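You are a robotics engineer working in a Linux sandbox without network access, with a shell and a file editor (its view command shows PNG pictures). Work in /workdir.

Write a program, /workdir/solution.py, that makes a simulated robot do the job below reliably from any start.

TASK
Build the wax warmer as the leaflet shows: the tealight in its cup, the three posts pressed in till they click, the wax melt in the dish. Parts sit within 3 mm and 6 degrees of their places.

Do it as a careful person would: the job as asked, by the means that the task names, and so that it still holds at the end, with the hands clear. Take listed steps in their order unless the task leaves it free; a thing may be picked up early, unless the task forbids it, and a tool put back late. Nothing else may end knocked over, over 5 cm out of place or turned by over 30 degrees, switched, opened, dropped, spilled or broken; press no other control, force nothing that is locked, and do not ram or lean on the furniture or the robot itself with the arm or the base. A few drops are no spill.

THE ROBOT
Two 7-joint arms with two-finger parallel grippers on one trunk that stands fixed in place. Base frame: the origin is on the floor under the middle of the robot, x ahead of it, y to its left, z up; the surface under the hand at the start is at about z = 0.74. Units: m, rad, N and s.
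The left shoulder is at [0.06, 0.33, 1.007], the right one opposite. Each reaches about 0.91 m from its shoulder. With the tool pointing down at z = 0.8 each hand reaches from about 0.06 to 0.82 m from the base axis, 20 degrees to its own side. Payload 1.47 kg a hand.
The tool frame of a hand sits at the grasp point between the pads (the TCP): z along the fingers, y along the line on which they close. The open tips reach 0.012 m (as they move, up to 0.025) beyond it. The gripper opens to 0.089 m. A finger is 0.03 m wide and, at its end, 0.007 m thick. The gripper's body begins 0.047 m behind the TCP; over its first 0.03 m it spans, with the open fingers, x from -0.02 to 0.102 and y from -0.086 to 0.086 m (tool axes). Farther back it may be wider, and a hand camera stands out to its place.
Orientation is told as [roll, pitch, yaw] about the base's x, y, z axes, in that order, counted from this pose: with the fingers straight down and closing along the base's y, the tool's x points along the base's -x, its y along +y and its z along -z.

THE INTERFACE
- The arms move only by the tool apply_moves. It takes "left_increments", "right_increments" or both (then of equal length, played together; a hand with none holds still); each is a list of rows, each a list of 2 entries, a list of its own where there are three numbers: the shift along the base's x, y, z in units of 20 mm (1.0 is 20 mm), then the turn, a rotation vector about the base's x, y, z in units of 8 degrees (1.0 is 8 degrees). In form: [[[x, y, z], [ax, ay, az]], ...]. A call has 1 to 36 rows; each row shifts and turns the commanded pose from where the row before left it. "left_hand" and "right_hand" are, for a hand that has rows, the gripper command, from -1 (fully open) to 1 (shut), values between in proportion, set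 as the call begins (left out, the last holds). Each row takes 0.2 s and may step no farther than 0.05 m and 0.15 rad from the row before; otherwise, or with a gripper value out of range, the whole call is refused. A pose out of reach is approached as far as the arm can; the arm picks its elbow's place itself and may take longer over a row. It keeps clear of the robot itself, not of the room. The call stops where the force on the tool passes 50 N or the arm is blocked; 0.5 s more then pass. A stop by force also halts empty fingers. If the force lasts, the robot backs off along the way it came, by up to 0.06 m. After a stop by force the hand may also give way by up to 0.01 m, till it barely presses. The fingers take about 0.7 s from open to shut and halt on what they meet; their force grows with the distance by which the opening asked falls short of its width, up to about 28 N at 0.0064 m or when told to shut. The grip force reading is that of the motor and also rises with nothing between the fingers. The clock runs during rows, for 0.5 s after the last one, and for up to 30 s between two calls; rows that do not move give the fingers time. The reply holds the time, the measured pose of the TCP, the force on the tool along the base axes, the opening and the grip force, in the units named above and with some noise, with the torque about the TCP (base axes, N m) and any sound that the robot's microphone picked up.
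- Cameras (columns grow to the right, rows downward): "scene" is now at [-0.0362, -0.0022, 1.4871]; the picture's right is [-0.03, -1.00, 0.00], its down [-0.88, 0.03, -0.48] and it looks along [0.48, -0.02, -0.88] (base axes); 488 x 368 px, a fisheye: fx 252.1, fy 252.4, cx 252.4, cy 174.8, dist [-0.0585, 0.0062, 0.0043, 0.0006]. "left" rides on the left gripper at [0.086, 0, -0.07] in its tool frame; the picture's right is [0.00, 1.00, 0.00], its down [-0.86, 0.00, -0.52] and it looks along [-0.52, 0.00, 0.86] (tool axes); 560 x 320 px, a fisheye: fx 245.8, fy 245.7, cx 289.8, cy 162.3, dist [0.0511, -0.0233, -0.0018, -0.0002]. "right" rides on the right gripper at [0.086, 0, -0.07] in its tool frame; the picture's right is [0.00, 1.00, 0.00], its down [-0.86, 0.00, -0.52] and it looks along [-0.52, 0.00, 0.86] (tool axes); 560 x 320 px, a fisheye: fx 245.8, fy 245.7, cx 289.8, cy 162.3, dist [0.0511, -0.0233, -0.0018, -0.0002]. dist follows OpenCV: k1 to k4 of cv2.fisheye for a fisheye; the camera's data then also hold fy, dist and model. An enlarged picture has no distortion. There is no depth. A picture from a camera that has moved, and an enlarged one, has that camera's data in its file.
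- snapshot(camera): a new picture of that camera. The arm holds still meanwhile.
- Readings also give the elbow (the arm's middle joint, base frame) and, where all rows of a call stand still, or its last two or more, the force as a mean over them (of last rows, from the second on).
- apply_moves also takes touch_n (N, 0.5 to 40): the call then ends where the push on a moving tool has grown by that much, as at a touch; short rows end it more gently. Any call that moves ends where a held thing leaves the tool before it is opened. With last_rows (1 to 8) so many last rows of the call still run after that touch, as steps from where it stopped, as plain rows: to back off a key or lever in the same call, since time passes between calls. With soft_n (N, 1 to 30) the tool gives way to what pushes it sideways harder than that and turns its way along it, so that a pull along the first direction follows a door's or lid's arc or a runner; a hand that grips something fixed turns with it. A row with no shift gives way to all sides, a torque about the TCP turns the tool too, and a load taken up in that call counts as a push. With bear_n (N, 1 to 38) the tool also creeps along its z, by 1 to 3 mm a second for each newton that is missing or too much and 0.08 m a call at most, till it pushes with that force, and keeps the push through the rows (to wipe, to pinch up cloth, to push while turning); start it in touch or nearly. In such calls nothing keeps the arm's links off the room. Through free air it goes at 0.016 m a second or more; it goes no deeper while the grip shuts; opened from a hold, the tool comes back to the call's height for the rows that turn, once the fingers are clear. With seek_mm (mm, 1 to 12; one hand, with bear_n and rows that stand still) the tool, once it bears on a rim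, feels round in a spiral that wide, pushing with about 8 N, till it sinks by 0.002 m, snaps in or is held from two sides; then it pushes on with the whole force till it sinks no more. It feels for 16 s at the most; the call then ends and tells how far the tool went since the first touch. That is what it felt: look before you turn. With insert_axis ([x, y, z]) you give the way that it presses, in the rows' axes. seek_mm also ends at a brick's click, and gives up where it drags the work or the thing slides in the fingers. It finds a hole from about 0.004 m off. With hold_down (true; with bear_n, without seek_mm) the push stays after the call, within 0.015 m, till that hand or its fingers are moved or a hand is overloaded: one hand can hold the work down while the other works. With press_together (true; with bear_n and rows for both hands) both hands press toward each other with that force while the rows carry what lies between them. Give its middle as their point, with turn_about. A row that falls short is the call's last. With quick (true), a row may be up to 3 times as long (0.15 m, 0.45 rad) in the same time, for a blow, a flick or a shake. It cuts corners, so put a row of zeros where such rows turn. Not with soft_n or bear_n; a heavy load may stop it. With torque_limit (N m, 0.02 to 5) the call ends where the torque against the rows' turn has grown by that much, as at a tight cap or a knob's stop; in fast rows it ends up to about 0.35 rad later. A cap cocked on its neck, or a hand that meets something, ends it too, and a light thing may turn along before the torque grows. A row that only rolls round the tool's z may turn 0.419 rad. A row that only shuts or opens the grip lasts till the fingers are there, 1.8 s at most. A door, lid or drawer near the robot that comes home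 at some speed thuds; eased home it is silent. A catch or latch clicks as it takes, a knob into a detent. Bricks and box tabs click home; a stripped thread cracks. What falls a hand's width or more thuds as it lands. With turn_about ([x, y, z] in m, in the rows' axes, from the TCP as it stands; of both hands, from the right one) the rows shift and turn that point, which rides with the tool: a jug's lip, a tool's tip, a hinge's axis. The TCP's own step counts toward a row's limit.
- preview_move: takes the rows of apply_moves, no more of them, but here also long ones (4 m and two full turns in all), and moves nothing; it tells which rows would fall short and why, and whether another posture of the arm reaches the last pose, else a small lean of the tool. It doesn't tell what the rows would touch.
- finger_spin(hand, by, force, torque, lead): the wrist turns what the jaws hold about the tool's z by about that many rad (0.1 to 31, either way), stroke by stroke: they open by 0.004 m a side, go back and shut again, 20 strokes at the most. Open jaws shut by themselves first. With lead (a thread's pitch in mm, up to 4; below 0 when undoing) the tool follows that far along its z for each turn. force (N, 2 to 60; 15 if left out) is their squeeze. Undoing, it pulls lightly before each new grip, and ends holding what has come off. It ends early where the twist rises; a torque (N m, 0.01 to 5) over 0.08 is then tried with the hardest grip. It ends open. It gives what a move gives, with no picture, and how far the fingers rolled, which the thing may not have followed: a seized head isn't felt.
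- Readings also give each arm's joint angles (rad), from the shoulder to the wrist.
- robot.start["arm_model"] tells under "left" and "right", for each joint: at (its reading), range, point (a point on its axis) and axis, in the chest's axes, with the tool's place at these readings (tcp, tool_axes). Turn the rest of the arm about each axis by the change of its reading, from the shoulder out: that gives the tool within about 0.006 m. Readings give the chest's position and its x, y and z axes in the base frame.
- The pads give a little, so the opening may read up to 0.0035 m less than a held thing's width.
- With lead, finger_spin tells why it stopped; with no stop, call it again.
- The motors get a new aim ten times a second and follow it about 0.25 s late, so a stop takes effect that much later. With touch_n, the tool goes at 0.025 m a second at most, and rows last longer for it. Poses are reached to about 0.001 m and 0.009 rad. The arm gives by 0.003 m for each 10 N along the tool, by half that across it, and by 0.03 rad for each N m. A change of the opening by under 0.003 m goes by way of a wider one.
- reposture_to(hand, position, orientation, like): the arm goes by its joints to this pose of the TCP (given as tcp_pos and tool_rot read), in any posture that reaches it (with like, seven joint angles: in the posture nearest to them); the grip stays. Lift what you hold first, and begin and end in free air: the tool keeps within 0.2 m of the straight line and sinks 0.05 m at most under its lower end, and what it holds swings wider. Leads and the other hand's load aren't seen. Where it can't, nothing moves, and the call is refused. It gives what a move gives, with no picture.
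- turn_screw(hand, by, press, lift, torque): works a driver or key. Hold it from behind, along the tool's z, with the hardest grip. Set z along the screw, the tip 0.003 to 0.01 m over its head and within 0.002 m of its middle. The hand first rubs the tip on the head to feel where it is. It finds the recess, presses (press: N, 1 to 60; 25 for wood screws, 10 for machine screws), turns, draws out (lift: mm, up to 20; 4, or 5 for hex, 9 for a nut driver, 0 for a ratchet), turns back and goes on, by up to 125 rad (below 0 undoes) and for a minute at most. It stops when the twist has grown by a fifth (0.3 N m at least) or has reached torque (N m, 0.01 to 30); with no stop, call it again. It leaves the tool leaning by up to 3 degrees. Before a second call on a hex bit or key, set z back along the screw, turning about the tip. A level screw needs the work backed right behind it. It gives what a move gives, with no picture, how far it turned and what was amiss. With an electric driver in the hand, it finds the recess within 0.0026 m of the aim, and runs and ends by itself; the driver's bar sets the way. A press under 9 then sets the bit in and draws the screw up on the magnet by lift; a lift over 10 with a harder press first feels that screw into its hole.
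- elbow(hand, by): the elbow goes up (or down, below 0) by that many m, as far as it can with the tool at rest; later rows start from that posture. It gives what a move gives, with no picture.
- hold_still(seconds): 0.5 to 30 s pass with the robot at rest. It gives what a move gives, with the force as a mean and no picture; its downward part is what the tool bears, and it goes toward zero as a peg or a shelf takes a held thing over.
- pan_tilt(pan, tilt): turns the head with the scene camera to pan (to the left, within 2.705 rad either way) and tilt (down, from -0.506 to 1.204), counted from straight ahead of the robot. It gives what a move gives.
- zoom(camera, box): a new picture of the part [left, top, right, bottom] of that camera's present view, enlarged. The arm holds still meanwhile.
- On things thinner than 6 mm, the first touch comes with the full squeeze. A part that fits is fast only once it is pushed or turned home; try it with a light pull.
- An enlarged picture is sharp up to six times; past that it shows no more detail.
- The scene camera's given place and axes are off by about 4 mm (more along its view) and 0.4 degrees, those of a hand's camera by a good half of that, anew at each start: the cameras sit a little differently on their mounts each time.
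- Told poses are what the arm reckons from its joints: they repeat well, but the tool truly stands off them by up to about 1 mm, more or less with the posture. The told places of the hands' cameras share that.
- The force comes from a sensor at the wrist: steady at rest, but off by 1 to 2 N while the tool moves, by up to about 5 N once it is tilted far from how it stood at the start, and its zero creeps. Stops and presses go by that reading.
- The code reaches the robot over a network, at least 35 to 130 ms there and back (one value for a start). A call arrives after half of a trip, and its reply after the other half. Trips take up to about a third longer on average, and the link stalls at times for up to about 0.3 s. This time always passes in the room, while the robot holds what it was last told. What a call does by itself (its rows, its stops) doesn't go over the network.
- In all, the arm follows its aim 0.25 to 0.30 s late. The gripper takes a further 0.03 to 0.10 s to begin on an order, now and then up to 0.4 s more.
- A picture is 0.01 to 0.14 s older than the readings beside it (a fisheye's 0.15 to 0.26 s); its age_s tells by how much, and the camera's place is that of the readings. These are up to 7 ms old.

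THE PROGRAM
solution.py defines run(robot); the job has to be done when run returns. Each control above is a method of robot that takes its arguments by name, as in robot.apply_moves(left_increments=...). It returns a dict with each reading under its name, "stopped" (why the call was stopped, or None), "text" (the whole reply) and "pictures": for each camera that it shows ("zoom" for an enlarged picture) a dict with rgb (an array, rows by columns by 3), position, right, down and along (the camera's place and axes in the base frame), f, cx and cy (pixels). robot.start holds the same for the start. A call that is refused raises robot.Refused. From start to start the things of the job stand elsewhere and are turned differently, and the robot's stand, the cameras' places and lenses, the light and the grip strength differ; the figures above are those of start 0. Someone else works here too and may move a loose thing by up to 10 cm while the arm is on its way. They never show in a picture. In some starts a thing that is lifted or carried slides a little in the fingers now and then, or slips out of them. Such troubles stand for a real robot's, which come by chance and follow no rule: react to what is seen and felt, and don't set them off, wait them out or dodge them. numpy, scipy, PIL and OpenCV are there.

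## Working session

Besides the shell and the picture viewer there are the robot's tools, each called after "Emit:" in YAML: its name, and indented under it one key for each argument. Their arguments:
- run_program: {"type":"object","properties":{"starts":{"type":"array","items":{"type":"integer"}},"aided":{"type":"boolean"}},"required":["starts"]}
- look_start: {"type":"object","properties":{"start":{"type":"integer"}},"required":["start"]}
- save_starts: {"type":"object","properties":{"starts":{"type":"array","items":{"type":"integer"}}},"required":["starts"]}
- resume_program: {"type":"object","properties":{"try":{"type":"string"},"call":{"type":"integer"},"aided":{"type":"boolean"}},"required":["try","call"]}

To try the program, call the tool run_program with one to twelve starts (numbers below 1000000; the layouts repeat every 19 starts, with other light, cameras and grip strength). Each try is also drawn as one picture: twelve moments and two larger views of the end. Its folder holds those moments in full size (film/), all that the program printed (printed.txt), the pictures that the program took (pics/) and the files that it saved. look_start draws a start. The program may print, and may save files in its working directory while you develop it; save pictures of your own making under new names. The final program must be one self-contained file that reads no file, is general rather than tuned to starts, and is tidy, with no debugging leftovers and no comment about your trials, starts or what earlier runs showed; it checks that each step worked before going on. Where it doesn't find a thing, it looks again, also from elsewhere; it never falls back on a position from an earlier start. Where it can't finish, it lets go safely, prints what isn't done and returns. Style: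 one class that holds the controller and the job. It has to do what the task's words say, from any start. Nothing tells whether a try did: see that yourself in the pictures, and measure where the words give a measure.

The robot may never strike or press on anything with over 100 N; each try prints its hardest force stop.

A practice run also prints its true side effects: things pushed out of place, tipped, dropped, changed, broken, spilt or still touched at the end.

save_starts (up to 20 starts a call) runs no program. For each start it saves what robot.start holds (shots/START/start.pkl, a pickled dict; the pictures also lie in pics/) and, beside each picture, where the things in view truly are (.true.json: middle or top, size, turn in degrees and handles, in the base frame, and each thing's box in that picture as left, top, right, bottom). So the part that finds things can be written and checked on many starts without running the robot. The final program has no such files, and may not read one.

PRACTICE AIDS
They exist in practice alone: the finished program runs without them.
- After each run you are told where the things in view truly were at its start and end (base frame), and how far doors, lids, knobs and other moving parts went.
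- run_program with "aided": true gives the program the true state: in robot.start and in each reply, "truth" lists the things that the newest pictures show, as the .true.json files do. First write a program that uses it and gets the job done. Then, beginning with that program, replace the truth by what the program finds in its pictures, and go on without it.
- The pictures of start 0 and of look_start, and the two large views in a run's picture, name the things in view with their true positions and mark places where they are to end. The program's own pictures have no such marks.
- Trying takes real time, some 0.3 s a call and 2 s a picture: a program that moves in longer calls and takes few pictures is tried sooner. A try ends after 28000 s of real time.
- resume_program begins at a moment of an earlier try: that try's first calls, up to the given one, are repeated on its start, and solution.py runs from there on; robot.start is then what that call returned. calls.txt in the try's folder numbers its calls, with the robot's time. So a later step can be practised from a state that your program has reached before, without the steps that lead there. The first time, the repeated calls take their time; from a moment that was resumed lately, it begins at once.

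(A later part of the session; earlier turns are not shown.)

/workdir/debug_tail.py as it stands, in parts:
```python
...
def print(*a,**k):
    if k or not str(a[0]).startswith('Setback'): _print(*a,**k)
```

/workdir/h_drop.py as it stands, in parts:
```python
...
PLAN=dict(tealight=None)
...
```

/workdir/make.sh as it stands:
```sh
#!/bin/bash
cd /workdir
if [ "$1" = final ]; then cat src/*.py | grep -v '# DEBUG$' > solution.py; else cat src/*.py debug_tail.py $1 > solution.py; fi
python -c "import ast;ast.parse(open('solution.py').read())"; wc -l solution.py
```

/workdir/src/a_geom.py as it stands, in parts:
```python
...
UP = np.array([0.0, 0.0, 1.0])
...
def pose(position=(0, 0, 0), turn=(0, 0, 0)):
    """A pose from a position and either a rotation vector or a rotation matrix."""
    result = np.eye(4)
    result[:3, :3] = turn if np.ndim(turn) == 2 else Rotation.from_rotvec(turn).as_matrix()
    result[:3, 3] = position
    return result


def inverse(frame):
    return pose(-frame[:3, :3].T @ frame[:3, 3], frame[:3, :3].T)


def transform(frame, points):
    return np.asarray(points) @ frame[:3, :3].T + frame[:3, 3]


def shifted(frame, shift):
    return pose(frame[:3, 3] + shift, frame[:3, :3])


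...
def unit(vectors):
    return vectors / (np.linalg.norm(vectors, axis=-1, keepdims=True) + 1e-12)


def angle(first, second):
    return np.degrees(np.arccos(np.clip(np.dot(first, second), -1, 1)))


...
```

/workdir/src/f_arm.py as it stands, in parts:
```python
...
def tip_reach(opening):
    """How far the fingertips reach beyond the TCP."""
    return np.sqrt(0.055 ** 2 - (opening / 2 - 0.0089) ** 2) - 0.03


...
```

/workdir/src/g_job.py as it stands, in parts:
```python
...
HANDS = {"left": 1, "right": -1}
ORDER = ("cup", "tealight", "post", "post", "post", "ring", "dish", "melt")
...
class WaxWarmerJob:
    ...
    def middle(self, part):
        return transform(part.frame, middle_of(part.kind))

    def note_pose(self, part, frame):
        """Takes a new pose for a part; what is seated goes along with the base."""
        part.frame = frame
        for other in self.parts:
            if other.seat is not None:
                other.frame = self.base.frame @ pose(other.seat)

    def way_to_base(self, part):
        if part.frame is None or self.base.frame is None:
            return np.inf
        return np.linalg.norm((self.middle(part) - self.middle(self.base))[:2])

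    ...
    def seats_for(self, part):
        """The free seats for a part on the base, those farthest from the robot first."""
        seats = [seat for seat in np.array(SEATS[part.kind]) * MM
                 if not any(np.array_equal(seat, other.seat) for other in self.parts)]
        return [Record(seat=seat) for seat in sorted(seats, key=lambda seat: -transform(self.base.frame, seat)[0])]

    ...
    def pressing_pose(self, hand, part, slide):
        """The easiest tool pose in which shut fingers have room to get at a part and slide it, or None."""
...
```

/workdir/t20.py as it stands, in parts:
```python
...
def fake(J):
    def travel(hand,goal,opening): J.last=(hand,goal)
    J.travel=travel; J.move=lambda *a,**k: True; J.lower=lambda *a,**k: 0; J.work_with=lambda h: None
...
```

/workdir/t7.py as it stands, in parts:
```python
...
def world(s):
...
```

```bash
cd /workdir && sed -n 401,760p src/g_job.py
```

```text
        side = self.side_view(hand, part, middle)
        self.keep("held", kind=part.kind, own=own, side=side, grasp=grasp, hand=hand)  # DEBUG
        part.frame = held_pose(part.kind, own.tool @ inverse(grasp), own, side)
        self.note("held", *LAST, np.round(difference(own.tool @ inverse(grasp), part.frame)[0] / MM, 1), part=part, view=own)  # DEBUG
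        self.note("side", part=part, view=side)  # DEBUG
        return inverse(part.frame) @ own.tool

    # ------------------------------------------------------------------------ planning

    def placements(self, kind, goal, grasp):
        """The tool poses that put a part down at a goal, raised where the fingers must stay higher."""
        fingertips = transform(grasp, pad_points(KINDS[kind].width * MM))[:, 2].min()
        gap = max(0.0, KINDS[kind].guard * MM - fingertips) if goal.seat is not None else 0.0
        frame = goal.frame if goal.seat is None else self.base.frame @ pose(goal.seat + gap * UP)
        return frame @ turns_of(KINDS[kind].step) @ grasp, gap

    def fits(self, part, tool, play, strict):
        """Whether the gripper has room to close and open there."""
        width = KINDS[part.kind].width * MM
        points = np.concatenate([pad_points(width), gripper_points(width + play)])
        margins = (play / 2 - 2.6 * MM, 0.5 * MM) if strict else (-0.3 * MM, -4 * MM)
        return self.is_clear(transform(tool, points), part, *margins)

    def plan(self, part, goals, hands):
        """The easiest hand, grasp, goal and placement by which the part gets to one of the goals."""
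        poses, costs = grasps(part.kind)
        picks = part.frame @ poses
        for failed in part.failed:
            costs = costs + 4.0 * (np.abs(picks[:, :3, 1] @ failed[:3, 1]) > 0.93)
        has_room = cache(lambda k, strict: self.fits(part, picks[k], 0.011, strict))
        for goal, strict, hand in product(goals, (True, False), hands):
            efforts = costs + strain(self.arms[hand], picks)
            usable = [k for k in np.flatnonzero(np.isfinite(efforts)) if has_room(k, strict)]
            if not usable:
                continue
            places = np.array([self.placements(part.kind, goal, poses[k])[0] for k in usable])
            efforts = efforts[usable, None] + strain(self.arms[hand], places)
            verdicts, followed = {}, 0
            for row, column in zip(*np.unravel_index(np.argsort(efforts, axis=None), efforts.shape)):
                if np.isinf(efforts[row, column]) or followed > 150:
                    break
                pick, place = picks[usable[row]], places[row, column]
                key, descent = tuple(np.round(place, 4).flat), [shifted(place, 0.05 * UP), place]
                if key not in verdicts:
                    verdicts[key] = self.fits(part, place, 0.006, strict) and self.can_follow(hand, descent)
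                if verdicts[key]:
                    followed += 1
                    if self.can_follow(hand, [shifted(pick, 0.05 * UP), pick, *descent]):
                        self.note("plan", hand, strict, followed, round(efforts[row, column], 1), "lean", round(angle(-pick[:3, 2], UP)), round(angle(-place[:3, 2], UP)), "cost", costs[usable[row]])  # DEBUG
                        return Record(hand=hand, grasp=poses[usable[row]], goal=goal, place=place)
        return None

    def seats_for(self, part):
        """The free seats for a part on the base, those farthest from the robot first."""
        seats = [seat for seat in np.array(SEATS[part.kind]) * MM
                 if not any(np.array_equal(seat, other.seat) for other in self.parts)]
        return [Record(seat=seat) for seat in sorted(seats, key=lambda seat: -transform(self.base.frame, seat)[0])]

    def free_places(self, part):
        """Goals on the bare table, within easy reach of both hands, to put a part down for a new grip."""
        tilts = [-90] if part.kind == "post" else [90, 103] if part.frame[2, 2] < -0.4 else [0, 20, 40]
        stances = [pose(turn=(0, np.radians(tilt), 0)) @ pose(-middle_of(part.kind)) for tilt in tilts]
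        spots = np.array(list(product(np.arange(0.34, 0.7, 0.04), np.arange(-0.32, 0.33, 0.04), [TABLE_Z])))
        spots = sorted((spot for spot in spots if self.is_clear(spot + skin("base") + 0.003 * UP, None, 0.015, 0.0)),
                       key=lambda spot: np.linalg.norm((spot - HANDY_SPOT) * (1, 0.5, 0)))
        return [Record(seat=None, frame=pose(spot - UP * lowest_point(part.kind, stance)) @ yawed(turn) @ stance)
                for turn, stance, spot in product((0, 50, -50, 100, -100), stances, spots[:6:2])]

    def can_slide(self, points, slide, part, margin):
        return all(self.is_clear(points + share * slide, part, margin, 0.0)
                   for share in np.linspace(0, 1, int(np.linalg.norm(slide) / 0.012) + 2))

    def ways_out(self, part):
        """A part's slides that at most graze something, first those to a new place with room to grip it."""
        def is_free(slide):
            points = transform(part.frame, skin(part.kind)) + 0.003 * UP + 0.4 * slide
            return any(self.can_slide(points + aside * MM * np.cross(unit(slide), UP), 0.6 * slide, part, 0.0)
                       for aside in (0, 5, -5, 11, -11))

        def drawback(slide):
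            picks, end = shifted(part.frame, slide) @ grasps(part.kind)[0], self.middle(part) + slide
            picks = picks[np.isfinite([strain(arm, picks) for arm in self.arms.values()]).any(axis=0)]
            roomy = list(islice((pick for pick in picks if self.fits(part, pick, 0.011, True)), 12))
            return is_near(end, part.stuck_at, 0.012), -len(roomy), np.linalg.norm(end - HANDY_SPOT)

        turns = (-12, 0, 12, 90, 168, 180, 192, 270) if part.kind == "post" else range(0, 360, 45)
        slides = [transform(yawed(turn), length * unit(part.frame[:3, 2] * (1, 1, 0)))
                  for turn, length in product(turns, (0.02, 0.04, 0.07, 0.1)) if turn % 180 == 0 or length < 0.05]
        return sorted(filter(is_free, slides), key=drawback)

    def pressing_pose(self, hand, part, slide):
        """The easiest tool pose in which shut fingers have room to get at a part and slide it, or None."""
        for contact, aside in product(fingertip_places(part.kind, part.frame, slide), (0, 4, -4)):
            tools = np.array([hand_pose(contact, heading, lean) @ pose((0.3 * lean * MM, aside * MM, -tip_reach(0)))
                              for heading, lean in product(range(0, 360, 15), (0, 15, 30, 45))])
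            efforts = strain(self.arms[hand], tools)
            for tool in tools[np.argsort(efforts)[:np.isfinite(efforts).sum()]]:
                points = transform(tool, gripper_points(0))
                if (self.can_slide(points, slide, part, 2.5 * MM) and self.is_clear(points + 0.004 * UP, None, 0, 0)
                        and self.can_follow(hand, [tool, shifted(tool, slide)])):
                    return tool
        return None

    # ------------------------------------------------------------------------ handling a part

    def lower(self, hand, path, touch, beyond=0.0, step=0.002):
        """Goes by feel along a path, and that far beyond it. Gives the height by which it stays above."""
        *waypoints, goal = path
        self.aim[hand] = self.tool(hand)
        self.move(hand, [*waypoints, shifted(goal, -beyond * UP)], step=step, touch=touch)
        return self.tool(hand)[2, 3] + self.bias[hand][2] - goal[2, 3]

    def pick_up(self, hand, part, grasp):
        width = KINDS[part.kind].width * MM
        outward = part.frame[:3, 2] if part.frame[2, 2] > 0.85 else UP
        away = outward * (0.058 if part.kind == "post" else APPROACH)
        self.travel(hand, shifted(part.frame @ grasp, away), width + 0.011)
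        view = self.seen_past(self.hand_view(hand, self.middle(part), size_of(part.kind) + 0.015), part)
        frame, score = search(part.kind, [part.frame], view, 0.004, freedom((1, 1, 0.3), 0.7))
        self.note("check", score, part=Record(kind=part.kind, frame=frame), view=view)  # DEBUG
        if score < LIKELY:
            part.decoys = [self.middle(part)]
            raise Setback(f"the {part.kind} has moved")
        part.frame, pick = frame, frame @ grasp
        part.failed.append(pick)
        if self.lower(hand, [shifted(pick, away), pick], touch=4, step=0.003) > 0.003:
            raise Setback(f"the fingers met something beside the {part.kind}")
        self.move(hand, [], opening=0.0)
        self.note("grip", self.opening(hand), self.readings[f"{hand}_grip_force"], np.round(difference(pick, shifted(self.tool(hand), self.bias[hand]))[0] / MM, 1), self.readings[f"{hand}_contact_force"])  # DEBUG
        self.check_hold(hand, part)
        part.failed.pop()
        part.pressed = False
        self.move(hand, [shifted(pick, APPROACH * outward)], step=0.008)

    def holds(self, hand, part):
        misfit = abs(self.opening(hand) + MM - KINDS[part.kind].width * MM)
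        return self.readings[f"{hand}_grip_force"] > 5 and misfit < 0.004

    def check_hold(self, hand, part):
        if not self.holds(hand, part):
            raise Setback(f"the {part.kind} isn't between the fingers")

    def carry(self, hand, part, grasp, place):
        """Takes the held part low over the table, and up and over its goal at the end."""
        slide = SLIDE * extent(part.kind)[1]
        held = [transform(inverse(grasp), skin(part.kind)) - sunk * place[2, :3] for sunk in (0, slide)]
        body = np.concatenate([gripper_points(KINDS[part.kind].width * MM), *held])
        level = shifted(place, UP * (self.aim[hand][2, 3] - place[2, 3]))
        arch = self.route(self.aim[hand], level, body, part)
        try:
            self.follow(hand, arch, shifted(place, (APPROACH + slide) * UP), 0.025)
        finally:
            part.frame = self.tool(hand) @ inverse(grasp)
        self.check_hold(hand, part)

    def line_up(self, hand, part, plan):
        """Looks at the held part and at its goal till the one is right above the other."""
        for _ in range(4):
            if plan.goal.seat is not None:
                self.measure_base(hand)
            plan.grasp = self.measure_grasp(hand, part, plan.grasp)
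            places, gap = self.placements(part.kind, plan.goal, plan.grasp)
            places = sorted(places, key=lambda place: np.linalg.norm(difference(plan.place, place)[1]))
            place = next((place for place in places if self.fits(part, shifted(place, 2 * MM * UP), 0.006, False)
                          and self.can_follow(hand, [place])), None)
            if place is None:
                raise Setback(f"the {part.kind} can't be put in as it is held")
            shift, turn = difference(plan.place, place)
            plan.place = place
            if np.linalg.norm(shift[:2]) < 0.005 and np.linalg.norm(turn) < 0.07:
                return gap
            self.carry(hand, part, plan.grasp, place)
        raise Setback(f"the {part.kind} keeps shifting")

    def push_in(self, hand, part, path):
        """Presses the held post into its socket, on and on while it goes in. Tells whether it is home."""
        self.sounds = ""
        for force in (8, 12, 15):
            short, path = self.lower(hand, path, touch=force, beyond=0.006), path[-1:]
            self.note("down", "post", "gap", 0, "short", round(short / MM, 1), self.sounds, self.readings[f"{hand}_contact_force"])  # DEBUG
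            part.pressed = self.heard_click()
            if part.pressed or not -0.004 < short < 0.0115:
                break
        return part.pressed

    def put_down(self, hand, part, plan):
        """Lowers the held part onto its goal by feel; a post is pressed till it clicks."""
        self.carry(hand, part, plan.grasp, plan.place)
        for _ in range(3):
            gap = self.line_up(hand, part, plan)
            self.move(hand, [shifted(plan.place, 0.022 * UP)], step=0.004)
            path = [shifted(plan.place, 0.02 * UP), plan.place]
            if part.kind == "post" and plan.goal.seat is not None and gap < MM:
                is_down = self.push_in(hand, part, path)
            else:
                is_down = self.lower(hand, path, touch=4, beyond=0.0 if gap > MM else 0.002) < 0.0025
                self.note("down", is_down, "gap", round(gap / MM, 1), "short", round((self.tool(hand)[2, 3] + self.bias[hand][2] - plan.place[2, 3]) / MM, 1), self.readings[f"{hand}_contact_force"])  # DEBUG
            if is_down or not self.move(hand, [shifted(plan.place, APPROACH * UP)], step=0.002, touch=5):
                return self.let_go(hand)
        raise Setback(f"the {part.kind} doesn't go in")

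    def let_go(self, hand):
        self.move(hand, [], opening=self.opening(hand) + 0.0065)
        self.move(hand, [shifted(self.aim[hand], self.bias[hand] + 0.055 * UP)], step=0.012)

    def put_back(self, hand, part, grasp, origin):
        """Frees the hand after a setback: what it holds goes back, or at least down till it rests."""
        way_back = Record(grasp=grasp, goal=Record(seat=None, frame=origin), place=origin @ grasp)
        with suppress(*FAILURES):
            if self.holds(hand, part):
                return self.put_down(hand, part, way_back)
        with suppress(Setback):
            if self.holds(hand, part):
                self.lower(hand, [self.aim[hand]], touch=3, beyond=self.aim[hand][2, 3] - TABLE_Z)
        self.let_go(hand)

    def bring(self, part):
        """One go at bringing a part to its seat, or to where it can be gripped better."""
        if self.base_is_lost:
            self.find(self.base)
            self.base_is_lost = False
        hand = self.find(part)
        seats = self.seats_for(part)
        astray = transform(self.base.frame, seats[0].seat + middle_of(part.kind)) - self.middle(part)
        if part.kind == "melt" and np.linalg.norm(astray) < 0.025 and not part.pressed:
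            return self.press([hand], part, [astray * (1, 1, 0)], 3)
        hands = sorted(HANDS, key=lambda other: other != hand)
        plan = self.plan(part, seats, hands) or self.plan(part, self.free_places(part), hands)
        if plan is None:
            return self.work_loose(hands, part)
        self.work_with(plan.hand)
        origin = part.frame
        try:
            self.pick_up(plan.hand, part, plan.grasp)
            origin = part.frame
            self.put_down(plan.hand, part, plan)
        except FAILURES:
            self.put_back(plan.hand, part, plan.grasp, origin)
            raise

    def look_at_seat(self, part, seat):
        """Gives the hand that looked and how far the part is off its seat, if it sits level there."""
        middle = transform(self.base.frame, seat + middle_of(part.kind))
        hand = self.go_look(part, middle, 0.2)
        self.measure_base(hand)
        expected = self.base.frame @ pose(seat)
        view = self.seen_past(self.hand_view(hand, middle, size_of(part.kind) + 0.02), part)
        self.keep("seat", kind=part.kind, view=view, expected=expected)  # DEBUG
        guesses = expected @ turns_of(KINDS[part.kind].step)[:3]
        frame, score = search(part.kind, guesses, view, 0.006, freedom((3, 3, 1), 3))
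        frame = with_true_top(part.kind, frame, view)
        shift, tilt = frame[:3, 3] - expected[:3, 3], angle(frame[:3, 2], expected[:3, 2])
        self.note("seated", score, np.round(shift / MM, 1), round(tilt, 1), part=Record(kind=part.kind, frame=frame), view=view)  # DEBUG
        if score < FOUND or tilt > 5 or np.linalg.norm(shift) > 0.006:
            raise Setback(f"the {part.kind} isn't in its seat")
        part.frame = frame
        return hand, shift

    def press(self, hands, part, slides, force):
        """Presses on the part's top with shut fingers and takes it along the first slide that a hand can do."""
        for slide, hand in product(slides, hands):
            tool = self.pressing_pose(hand, part, slide)
            if tool is not None:
                break
        else:
            raise Setback(f"the fingers can't get at the {part.kind}")
        self.work_with(hand)
        self.travel(hand, shifted(tool, 0.015 * UP), 0.0)
        self.move(hand, [])
        self.lower(hand, [tool], touch=force, beyond=0.014, step=0.001)
        self.note("press", slide, round(angle(-tool[:3, 2], UP)), self.readings[f"{hand}_contact_force"])  # DEBUG
        start = shifted(self.aim[hand], self.bias[hand] - 0.8 * MM * UP)
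        self.move(hand, [start, shifted(start, slide)], step=max(0.5 * MM, np.linalg.norm(slide) / 25), touch=10)
        self.move(hand, [shifted(self.aim[hand], 0.04 * UP)], step=0.012)
        part.frame, part.pressed = shifted(part.frame, slide), True

    def work_loose(self, hands, part):
        """Slides a part that can't be gripped where it lies. No later slide aims at the same places."""
        part.stuck_at.append(self.middle(part))
        self.press(hands, part, self.ways_out(part), 3)
        part.stuck_at.append(self.middle(part))

    def settle(self, part):
        """Checks that the part sits right. A post that hasn't clicked is pressed; the melt is centred."""
        if not self.is_at_base(part):
            return
        seat = min((goal.seat for goal in self.seats_for(part)),
                   key=lambda seat: np.linalg.norm(transform(self.base.frame, seat) - part.frame[:3, 3]))
        for force, tolerance in zip((9, 18, None, None), np.array((1.3, 1.6, 2, 2.8)) * MM):
            hand, shift = self.look_at_seat(part, seat)
            if part.kind == "post" and force and not part.pressed:
                self.sounds = ""
                self.press([hand], part, [np.zeros(3)], force)
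                part.pressed = self.heard_click()
            elif part.kind == "melt" and np.linalg.norm(shift[:2]) > tolerance:
                self.press([hand], part, [-shift * (1, 1, 0)], 2)
            elif part.kind == "post" or np.linalg.norm(shift) < 2.8 * MM:
                part.seat = seat
                return
        raise Setback(f"the {part.kind} doesn't sit right")

    # ------------------------------------------------------------------------ the whole job

    def get_ready(self):
        """Learns how the cameras sit and what stands where."""
        for hand in HANDS:
            self.park(hand)
            self.calibrate_hand_camera(hand)
        self.call("pan_tilt", pan=0, tilt=0.85)
        views = self.scene_views()
        tint = chart(views)
        self.relief = relief(tint, covered_by([], None))
        if self.spot(self.base, views, tint, []):
            rough = self.base.frame
            with suppress(Setback):
                self.inspect(self.base, self.middle(self.base))
                self.cameras["scene"].correction = pose(difference(rough, self.base.frame)[0] @ views[0].frame[:3, :3])
                self.base_is_lost = False
        self.survey(self.base)
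        self.holders = [part.frame for part in self.parts if part.kind == "post" and part.frame is not None]
        self.parts.sort(key=lambda part: (ORDER.index(part.kind), self.way_to_base(part)))

    def attempt(self, step, *arguments):
        try:
            step(*arguments)
        except FAILURES as setback:
            print(f"Setback: {setback}")
            self.note("SETBACK", setback)  # DEBUG

    def install(self, part):
        for _ in range(TRIES):
            self.attempt(self.bring, part)
            self.attempt(self.settle, part)
            if part.seat is not None:
                return True
        return False

    def report(self):
        undone = [f"a {part.kind} isn't in place" for part in self.parts if part.seat is None]
        undone += ["a post gave no click" for part in self.parts
                   if part.kind == "post" and part.seat is not None and not part.pressed]
        print("Not done: " + "; ".join(undone) if undone else "The wax warmer is built and all three posts clicked.")

    def build(self):
        self.attempt(self.get_ready)
        for part in self.parts:
            if not self.install(part):
                break
        for hand in HANDS:
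            self.attempt(self.park, hand)
        self.report()


def run(robot):
    WaxWarmerJob(robot).build()
```

```bash
cd /workdir && cat t20.py && cat t23.py | head -60 && cat debug_tail.py && cat h_stuck.py && cat h_drop.py
```

```text
from t7 import *
class Done(Exception): pass
def fake(J):
    def travel(hand,goal,opening): J.last=(hand,goal)
    J.travel=travel; J.move=lambda *a,**k: True; J.lower=lambda *a,**k: 0; J.work_with=lambda h: None
def rolled(J,part):
    while True:
        c=J.base.frame[:3,3]+(J.holders[1][:3,3]-J.base.frame[:3,3])*rng.uniform(0,1)+rng.normal(0,0.05,3)
        fr=pose(c)@yawed(rng.uniform(0,360))@next(attitudes('post',[90])); fl=J.floor(transform(fr,skin('post')))
        if fl.max()>0.752 or np.ptp(fl)>0.001: continue
        fr=shifted(fr,UP*(fl.max()-lowest_point('post',fr)))
        free=lambda f: J.is_clear(transform(f,skin('post'))+MM*UP,part,0,0)
        if not free(fr): continue
        d=np.cross(fr[:3,2],UP)*rng.choice([-1,1])*0.002
        for _ in range(int(rng.uniform(0,0.16)/0.002)):
            if not free(shifted(fr,d)): break
            fr=shifted(fr,d); fr=shifted(fr,UP*(J.floor(transform(fr,skin('post'))).max()-lowest_point('post',fr)))
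        return fr
if __name__=='__main__':
  N=int(os.environ.get('N',10)); tot=bad=0
  for s in map(int,sys.argv[2:]):
    rng=np.random.default_rng(int(sys.argv[1])*100+s)
    J=world(s); fake(J); out=[]; t=time.time(); idx=2+s%3
    for p in J.parts[:idx]: p.seat=J.seats_for(p)[0].seat
    J.note_pose(J.base,J.base.frame); part=J.parts[idx]; J.base_is_lost=False
    J.find=lambda p: min(HANDS,key=lambda h:np.sum(np.linalg.norm([J.middle(p),J.middle(J.base)]-J.arms[h].points[0],axis=1)**6))
    J.pick_up=lambda *a: None
    def put(hand,part,plan):
        if plan.goal.seat is not None: raise Done
        part.frame=plan.goal.frame; J.last=None
    J.put_down=put
    for fr in [rolled(J,part) for _ in range(N)]:
        part.frame=fr; part.stuck_at=[]; res=''; ok=False
        for k in range(6):
            try: J.bring(part); res+='d' if J.last else 'r'
            except Done: res+='S'; ok=True; break
            except Setback as e: res+='X'; break
            if res[-1]=='r': ok=True; break
        if not ok: res+=str(np.round(transform(fr,middle_of('post'))[:2],3))+str(np.round(fr[:2,2],2))
        tot+=1; bad+=not ok; out.append(res)
    print(s,*out,f'{time.time()-t:.0f}s',flush=True)
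  print('stuck',bad,'of',tot)
import sys; sys.argv=sys.argv[:1]+['0']
from t20 import *
for s,c,a,nseat in ((232,(0.671,0.001),(-1,0.035),2),(246,(0.723,0.038),(-0.989,0.151),1),(246,(0.745,0.049),(-0.69,0.72),0),(230,(0.783,-0.068),(-0.99,0.12),0),(213,(0.816,-0.043),(0.53,-0.85),0)):
    J=world(s%19); fake(J); J.parts.sort(key=lambda p:(ORDER.index(p.kind),J.way_to_base(p)))
    for p in J.parts[:2+nseat]: p.seat=J.seats_for(p)[0].seat
    J.note_pose(J.base,J.base.frame); part=J.parts[2+nseat]
    part.frame=pointed(pose((*c,0.745)),unit(np.append(a,0)))@pose(-middle_of('post'))
    W=J.ways_out(part); print(s,[tuple((w[:2]*1000).round().tolist()) for w in W])
    for w in W[:3]:
        for h in HANDS:
            t=J.pressing_pose(h,part,w)
            if t is not None:
                P=transform(t,gripper_points(0))
                print('  ',w.round(3),h,'tip in post',(transform(inverse(part.frame),transform(t,UP*tip_reach(0)))*1000).round(),'lean',round(angle(-t[:3,2],UP)),'x.axis',round(t[:3,0]@part.frame[:3,2],2),'base gap',round(distance_to(J.shape_of(J.base),transform(inverse(J.base.frame),P)).min()*1000,1)); break


# ---- DEBUG
import time as _time, traceback as _tb
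_NAMES={'warmer base':'base','amber candle cup':'cup','white tealight':'tealight','three-armed ring':'ring','melt dish':'dish','flower wax melt':'melt','brass post':'post'}
_L=open('log.txt','w'); _T0=_time.time(); _N=[0,0]
np.set_printoptions(precision=3,suppress=True,linewidth=200)
def _note(self,*a,part=None,view=None,shape=None):
    a=[round(x,2) if isinstance(x,float) and abs(x)>0.1 else x for x in a]
    if part is not None and part.frame is not None:
        f=part.frame; c=transform(f,middle_of(part.kind))
        T=[t for t in (self.readings.get('truth') or []) if _NAMES.get(t['name'])==part.kind]
        if T:
            t=min(T,key=lambda t:np.linalg.norm(c-t['centre']))
            if part.kind=='ring': c=min((transform(f@yawed(y),(0.011,0,0.005)) for y in(0,120,240)),key=lambda p:np.linalg.norm(p-t['centre']))
            a+=['| err',np.round((c-t['centre'])*1000,1),'tilt',round(angle(f[:3,2],UP),1),t['tilt']]
            per={'base':120,'ring':120,'melt':45}.get(part.kind)
            if per: a+=['yaw',round((np.degrees(np.arctan2(f[1,0],f[0,0]))-t['yaw']-90+per/2)%per-per/2,1)]
        else: a+=['| at',c,round(angle(f[:3,2],UP),1)]
        if view is not None:
            im=np.clip(view.rgb,0,255).astype(np.uint8)
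            for p in seen_edges(shape or SHAPES[part.kind],f,view)[1]: cv2.circle(im,tuple(int(v) for v in np.round(p*16)),16,(0,255,0),-1,cv2.LINE_AA,4)
            _N[0]+=1; cv2.imwrite(f'v{_N[0]:03d}_{a[0]}.jpg',im[...,::-1]); a.append(f'v{_N[0]:03d}')
    print(f'{_time.time()-_T0:.0f}s c{_N[1]}',*a,file=_L,flush=True)
WaxWarmerJob.note=_note
_call=WaxWarmerJob.call
def _c(self,control,**k):
    _N[1]+=1
    r=_call(self,control,**k)
    if r.get('heard'): self.note('heard',r['heard'])
    return r
WaxWarmerJob.call=_c
import pickle as _pk
def _keep(self,name,**k):
    def pack(v):
        if isinstance(v,Record) and hasattr(v,'rgb'):
            d={a:b for a,b in vars(v).items() if a!='screens'}; d['rgb']=cv2.imencode('.png',np.uint8(np.round(v.rgb)))[1]; return d
        return v
    d={a:pack(b) for a,b in k.items()}
    d['parts']=[(p.kind,p.frame,p.seat) for p in (self.base,*self.parts)]
    d['readings']={a:b for a,b in self.readings.items() if a!='pictures'}; d['bias']=self.bias
    _pk.dump(d,open(f'k{_N[1]:03d}_{name}.pkl','wb'))
WaxWarmerJob.keep=_keep
_LASTT={}
_call2=WaxWarmerJob.call
def _c2(self,control,**k):
    r=_call2(self,control,**k)
    T=r.get('truth') or []
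    if r.get('pictures'):
        for n in {t['name'] for t in T}: _LASTT[n]=[t for t in T if t['name']==n]
    return r
WaxWarmerJob.call=_c2
def _verdict(self):
    if not _LASTT: return
    self.call('snapshot',camera='scene')
    b=np.array(_LASTT['warmer base'][0]['centre']); out=[]; ok=True
    for n,k in _NAMES.items():
        for t in _LASTT.get(n,[]) if k!='base' else []:
            d=(np.array(t['centre'])-b)*1000; r=np.hypot(*d[:2])-{'post':44,'ring':11}.get(k,0)
            z=(t['centre'][2]-dict(cup=.7735,tealight=.782,post=.812,ring=.849,dish=.859,melt=.867)[k])*1000
            out.append(f"{k[:2]} {r:.1f},{z:.0f},{t['tilt']}"); ok&=np.hypot(r,z)<3 and t['tilt']<6
    self.note('VERDICT','OK' if ok else 'FAIL',' '.join(out),'t',self.readings['time'])
def run(robot):
    J=WaxWarmerJob(robot)
    try: J.build(); _verdict(J)
    except Exception: J.note('CRASH',_tb.format_exc())
_print=print
def print(*a,**k):
    if k or not str(a[0]).startswith('Setback'): _print(*a,**k)
_rng=np.random.default_rng()
_install=WaxWarmerJob.install
def _lying(self):
    self.call('snapshot',camera='scene')
    return [(t['centre'],t['yaw'],t['tilt']) for t in self.readings.get('truth',[]) if t['name']=='brass post' and t['tilt']>2]
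def _setup(J,part):
    J.find(part); home=part.frame; t0=_time.time()
    while _time.time()-t0<400:
        c=J.base.frame[:3,3]+(J.holders[1][:3,3]-J.base.frame[:3,3])*_rng.uniform(0,1)+_rng.normal(0,0.06,3)
        fr=pose(c)@yawed(_rng.uniform(0,360))@next(attitudes('post',[90])); fl=J.floor(transform(fr,skin('post')))
        if fl.max()>0.752 or np.ptp(fl)>0.001: continue
        fr=shifted(fr,UP*(fl.max()-lowest_point('post',fr)))
        free=lambda f: J.is_clear(transform(f,skin('post'))+MM*UP,part,0,0)
        d=np.cross(fr[:3,2],UP)*_rng.choice([-1,1])*0.002
        n=next((k for k in range(20) if not free(shifted(fr,k*d))),0)
        if n<10: continue
        part.frame=shifted(fr,(n-1)*d)
        picks=part.frame@grasps('post')[0]; picks=picks[np.isfinite([strain(a,picks) for a in J.arms.values()]).any(axis=0)]
        stuck=not any(J.fits(part,p,0.011,False) for p in picks)
        part.frame=home
        if not stuck: continue
        plan=J.plan(part,[Record(seat=None,frame=fr)],list(HANDS))
        if plan is None: continue
        J.work_with(plan.hand); J.pick_up(plan.hand,part,plan.grasp); J.put_down(plan.hand,part,plan)
        part.frame=fr
        J.attempt(J.press,list(HANDS),part,[d*(n+3)],3)
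        for h in HANDS: J.park(h)
        J.note('STUCK aim',transform(shifted(fr,(n-1)*d),middle_of('post')),'from',transform(fr,middle_of('post')),_lying(J)); return
def _inst2(self,part):
    if part.kind!='post': return part.kind in('cup','tealight')
    self.attempt(_setup,self,part)
    ok=_install(self,part); self.note('RESULT',ok); return ok
WaxWarmerJob.install=_inst2
_press=WaxWarmerJob.press
def _press2(self,hands,part,slides,force):
    m=self.middle(part); _press(self,hands,part,slides,force)
    if abs(part.frame[2,2])<0.6:
        for h in HANDS: self.park(h)
        self.note('SLID from',m,'axis',part.frame[:2,2],'aim',self.middle(part),'true',_lying(self))
WaxWarmerJob.press=_press2
import os,re as _re
_rng=np.random.default_rng()
PLAN=dict(tealight=None)
_DROPPED=set()
_carry=WaxWarmerJob.carry; _move=WaxWarmerJob.move
def _carry2(self,hand,part,grasp,place):
    self._drop=part if id(part) not in _DROPPED and part.kind in PLAN else None
    try: _carry(self,hand,part,grasp,place)
    finally: self._drop=None
def _move2(self,hand,path,step=0.04,opening=None,touch=None):
    part=getattr(self,'_drop',None)
    if part is None or len(path)<3: return _move(self,hand,path,step,opening,touch)
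    _DROPPED.add(id(part)); self._drop=None; SHARE=PLAN[part.kind]
    P=[self.aim[hand],*steps_along([self.aim[hand]]+[shifted(g,-self.bias[hand]) for g in path],step)]
    n=int(np.clip(len(P)-_rng.integers(1,5) if SHARE is None else _rng.uniform(*SHARE)*len(P),1,len(P)-1))
    _move(self,hand,[shifted(g,self.bias[hand]) for g in P[:n]],step+0.001)
    _move(self,hand,[shifted(g,self.bias[hand]) for g in P[n:n+3]],step+0.001,opening=self.opening(hand)+0.008)
    self.call('snapshot',camera='scene'); self.call('snapshot',camera=hand)
    b=self.base.frame[:3,3]
    self.note('DROP',part.kind,n,len(P),[(np.round((t['centre']-b)*1000),t['tilt']) for t in self.readings.get('truth',[]) if _NAMES.get(t['name'])==part.kind and (part.kind!='post' or t['tilt']>2)])
    raise Setback('drop')
WaxWarmerJob.carry=_carry2; WaxWarmerJob.move=_move2
```

```bash
cd /workdir && cat t7.py && ./make.sh && cat > t24.py <<'E'
import sys; sys.argv=sys.argv[:1]+['0']
from t20 import *
rng=np.random.default_rng(1)
for s in range(19):
    J=world(s); fake(J); J.parts.sort(key=lambda p:(ORDER.index(p.kind),J.way_to_base(p))); out=[]; t=time.time()
    for part in J.parts:
        seat=J.seats_for(part)[0].seat
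        hand=min(HANDS,key=lambda h:np.linalg.norm(J.middle(J.base)-J.arms[h].points[0]))
        if part.kind=='post':
            part.frame=J.base.frame@pose(seat+UP*0.003)
            tl=J.pressing_pose(hand,part,np.zeros(3))
            out.append('post '+('NONE' if tl is None else f"{angle(-tl[:3,2],UP):.0f} {(transform(inverse(part.frame),transform(tl,UP*tip_reach(0)))*1000).round()}"))
        if part.kind=='melt':
            for k in range(4):
                d=unit(np.append(rng.normal(size=2),0))*rng.uniform(0.0015,0.005)
                part.frame=shifted(J.base.frame@pose(seat),d)
                tl=J.pressing_pose(hand,part,-d)
                out.append('melt '+('NONE' if tl is None else f"{angle(-tl[:3,2],UP):.0f} {(transform(inverse(part.frame),transform(tl,UP*tip_reach(0)))*1000).round()}"))
        part.seat=seat; J.note_pose(J.base,J.base.frame)
    print(s,*out,f'{time.time()-t:.0f}s',flush=True)
E
timeout 500 python t24.py
```

```text
from t4 import *
import os
rng=np.random.default_rng(int(sys.argv[1]))
def world(s):
    f=f'/tmp/w{s}.pkl'
    if not os.path.exists(f):
        J,D=job(s); pickle.dump((J.relief,[p.frame for p in (J.base,*J.parts)]),open(f,'wb'))
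    r=Fake(); r.start=pickle.load(open(f'shots/{s}/start.pkl','rb')); J=WaxWarmerJob(r); J.relief,F=pickle.load(open(f,'rb'))
    for p,fr in zip((J.base,*J.parts),F): p.frame=fr
    J.holders=[p.frame for p in J.parts if p.kind=='post']
    for h in HANDS:
        J.aim[h]=hand_pose((0.5,0.42*HANDS[h],1.08),0,35); q=np.array([0,-0.4,0,2.3,0,0.9,0.])
        for g in steps_along([arm_state(J.arms[h],q)[0],J.aim[h]],0.03): q=joints_for(J.arms[h],q,g)
        J.readings[h+'_joint angles']=q
    return J
if __name__=='__main__':
  for s in map(int,sys.argv[2:]):
    J=world(s); out=[]; t=time.time()
    for p in J.parts[:4]: p.seat=J.seats_for(p)[0].seat
    J.note_pose(J.base,J.base.frame); part=J.parts[4]; n=0
    while n<12:
        c=J.base.frame[:3,3]+(J.holders[1][:3,3]-J.base.frame[:3,3])*rng.uniform(0,1)+rng.normal(0,0.08,3)
        fr=pose(c)@yawed(rng.uniform(0,360))@next(attitudes('post',[90])); fl=J.floor(transform(fr,skin('post'))).max()
        fr=shifted(fr,UP*(fl-lowest_point('post',fr)))
        if fl>0.752 or c[0]>0.82 or not J.is_clear(transform(fr,skin('post'))+MM*UP,part,0,0): continue
        n+=1; part.frame=fr; res=''
        for k in range(3):
            pl=J.plan(part,J.seats_for(part),list(HANDS))
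            if pl: res+='S'; break
            pl=J.plan(part,J.free_places(part),list(HANDS))
            if not pl: res+='X'+str(np.round(J.middle(part)[:2],2))+str(np.round(part.frame[:2,2],1)); break
            res+='r'; part.frame=pl.goal.frame
        out.append(res)
    print(s,*out,f'{time.time()-t:.0f}s',flush=True)
1647 solution.py
0 post 15 [ 4.  2. 92.] post 0 [ 0. -0. 91.] post 0 [ 0.  0. 91.] melt 0 [ 0. -0. 18.] melt 0 [ 0.  0. 18.] melt 0 [ 0.  0. 18.] melt 0 [ 0. -0. 18.] 0s
1 post 0 [ 0.  0. 91.] post 0 [-0.  0. 91.] post 0 [-0.  0. 91.] melt 0 [ 0.  0. 18.] melt 0 [ 0. -0. 18.] melt 0 [ 0.  0. 18.] melt 0 [ 0.  0. 18.] 0s
2 post 15 [-4.  2. 92.] post 15 [-4.  2. 92.] post 0 [ 0.  0. 91.] melt 15 [-4.  2. 20.] melt 15 [-4.  2. 20.] melt 15 [-4.  2. 20.] melt 15 [-4.  2. 20.] 0s
3 post 15 [ 4. -2. 92.] post 0 [ 0.  0. 91.] post 0 [ 0.  0. 91.] melt 15 [ 4. -2. 20.] melt 15 [ 4. -2. 20.] melt 0 [ 0. -0. 18.] melt 0 [ 0.  0. 18.] 0s
4 post 30 [ 2. -8. 96.] post 15 [ 1. -4. 92.] post 15 [ 1. -4. 92.] melt 15 [ 1. -4. 20.] melt 15 [ 1. -4. 20.] melt 15 [ 1. -4. 20.] melt 15 [ 1. -4. 20.] 0s
5 post 0 [ 0.  0. 91.] post 0 [ 0.  0. 91.] post 0 [ 0.  0. 91.] melt 0 [-0.  0. 18.] melt 0 [ 0. -0. 18.] melt 0 [-0.  0. 18.] melt 0 [ 0.  0. 18.] 0s
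6 post 0 [ 0.  0. 91.] post 0 [ 0.  0. 91.] post 0 [ 0.  0. 91.] melt 0 [-0.  0. 18.] melt 0 [ 0.  0. 18.] melt 0 [ 0.  0. 18.] melt 0 [ 0.  0. 18.] 0s
7 post 0 [-0.  0. 91.] post 0 [ 0.  0. 91.] post 0 [ 0.  0. 91.] melt 0 [ 0.  0. 18.] melt 0 [ 0. -0. 18.] melt 0 [ 0. -0. 18.] melt 0 [ 0.  0. 18.] 0s
8 post 0 [ 0.  0. 91.] post 0 [ 0.  0. 91.] post 0 [-0. -0. 91.] melt 0 [ 0.  0. 18.] melt 0 [ 0.  0. 18.] melt 0 [ 0.  0. 18.] melt 0 [ 0.  0. 18.] 0s
9 post 15 [ 3.  3. 92.] post 15 [ 3.  3. 92.] post 0 [-0.  0. 91.] melt 15 [ 3.  3. 20.] melt 15 [ 3.  3. 20.] melt 15 [ 3.  3. 20.] melt 15 [ 3.  3. 20.] 0s
10 post 15 [ 2. -4. 92.] post 15 [ 3. -3. 92.] post 0 [ 0.  0. 91.] melt 15 [ 3. -3. 20.] melt 15 [ 3. -3. 20.] melt 15 [ 3. -3. 20.] melt 15 [ 3. -3. 20.] 0s
11 post 15 [ 4.  2. 92.] post 0 [ 0.  0. 91.] post 0 [ 0.  0. 91.] melt 0 [ 0.  0. 18.] melt 0 [ 0.  0. 18.] melt 0 [ 0.  0. 18.] melt 0 [ 0.  0. 18.] 0s
12 post 0 [ 0.  0. 91.] post 0 [ 0.  0. 91.] post 0 [ 0.  0. 91.] melt 0 [ 0.  0. 18.] melt 0 [ 0. -0. 18.] melt 0 [-0.  0. 18.] melt 0 [-0.  0. 18.] 0s
13 post 0 [ 0.  0. 91.] post 0 [ 0.  0. 91.] post 0 [ 0.  0. 91.] melt 0 [ 0. -0. 18.] melt 0 [-0.  0. 18.] melt 0 [ 0.  0. 18.] melt 0 [ 0.  0. 18.] 0s
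14 post 0 [-0. -0. 91.] post 0 [ 0.  0. 91.] post 0 [ 0.  0. 91.] melt 0 [ 0.  0. 18.] melt 0 [ 0.  0. 18.] melt 0 [ 0.  0. 18.] melt 0 [-0. -0. 18.] 0s
15 post 15 [ 4. -1. 92.] post 0 [ 0.  0. 91.] post 0 [ 0.  0. 91.] melt 0 [ 0. -0. 18.] melt 0 [ 0.  0. 18.] melt 0 [ 0.  0. 18.] melt 0 [ 0.  0. 18.] 0s
16 post 15 [ 4. -0. 92.] post 15 [ 4. -0. 92.] post 0 [ 0.  0. 91.] melt 15 [ 4. -0. 20.] melt 15 [ 4. -0. 20.] melt 15 [ 4. -0. 20.] melt 15 [ 4. -0. 20.] 0s
17 post 0 [ 0.  0. 91.] post 0 [-0.  0. 91.] post 0 [ 0.  0. 91.] melt 0 [ 0.  0. 18.] melt 0 [ 0.  0. 18.] melt 0 [ 0.  0. 18.] melt 0 [ 0.  0. 18.] 0s
18 post 15 [-4. -1. 92.] post 30 [-6. -4. 96.] post 15 [-4. -1. 92.] melt 15 [-4. -1. 20.] melt 15 [-4. -1. 20.] melt 15 [-4. -1. 20.] melt 15 [-4. -1. 20.] 0s
```

```bash
cd /workdir && sed -i 's/^PLAN=.*/PLAN=dict(post=(0.3,0.95))/' h_drop.py && grep -q '^TRIES' h_drop.py || echo 'TRIES=7' >> h_drop.py; cd /workdir && python - <<'E'
s=open('h_drop.py').read()
s=s.replace("self._drop=part if id(part) not in _DROPPED and part.kind in PLAN else None","self._drop=part if id(part) not in _DROPPED and part.kind in PLAN and len(_DROPPED)<2 else None")
open('h_drop.py','w').write(s)
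E
tail -3 h_drop.py; ./make.sh h_drop.py
```

```text
    raise Setback('drop')
WaxWarmerJob.carry=_carry2; WaxWarmerJob.move=_move2
TRIES=7
1670 solution.py
```

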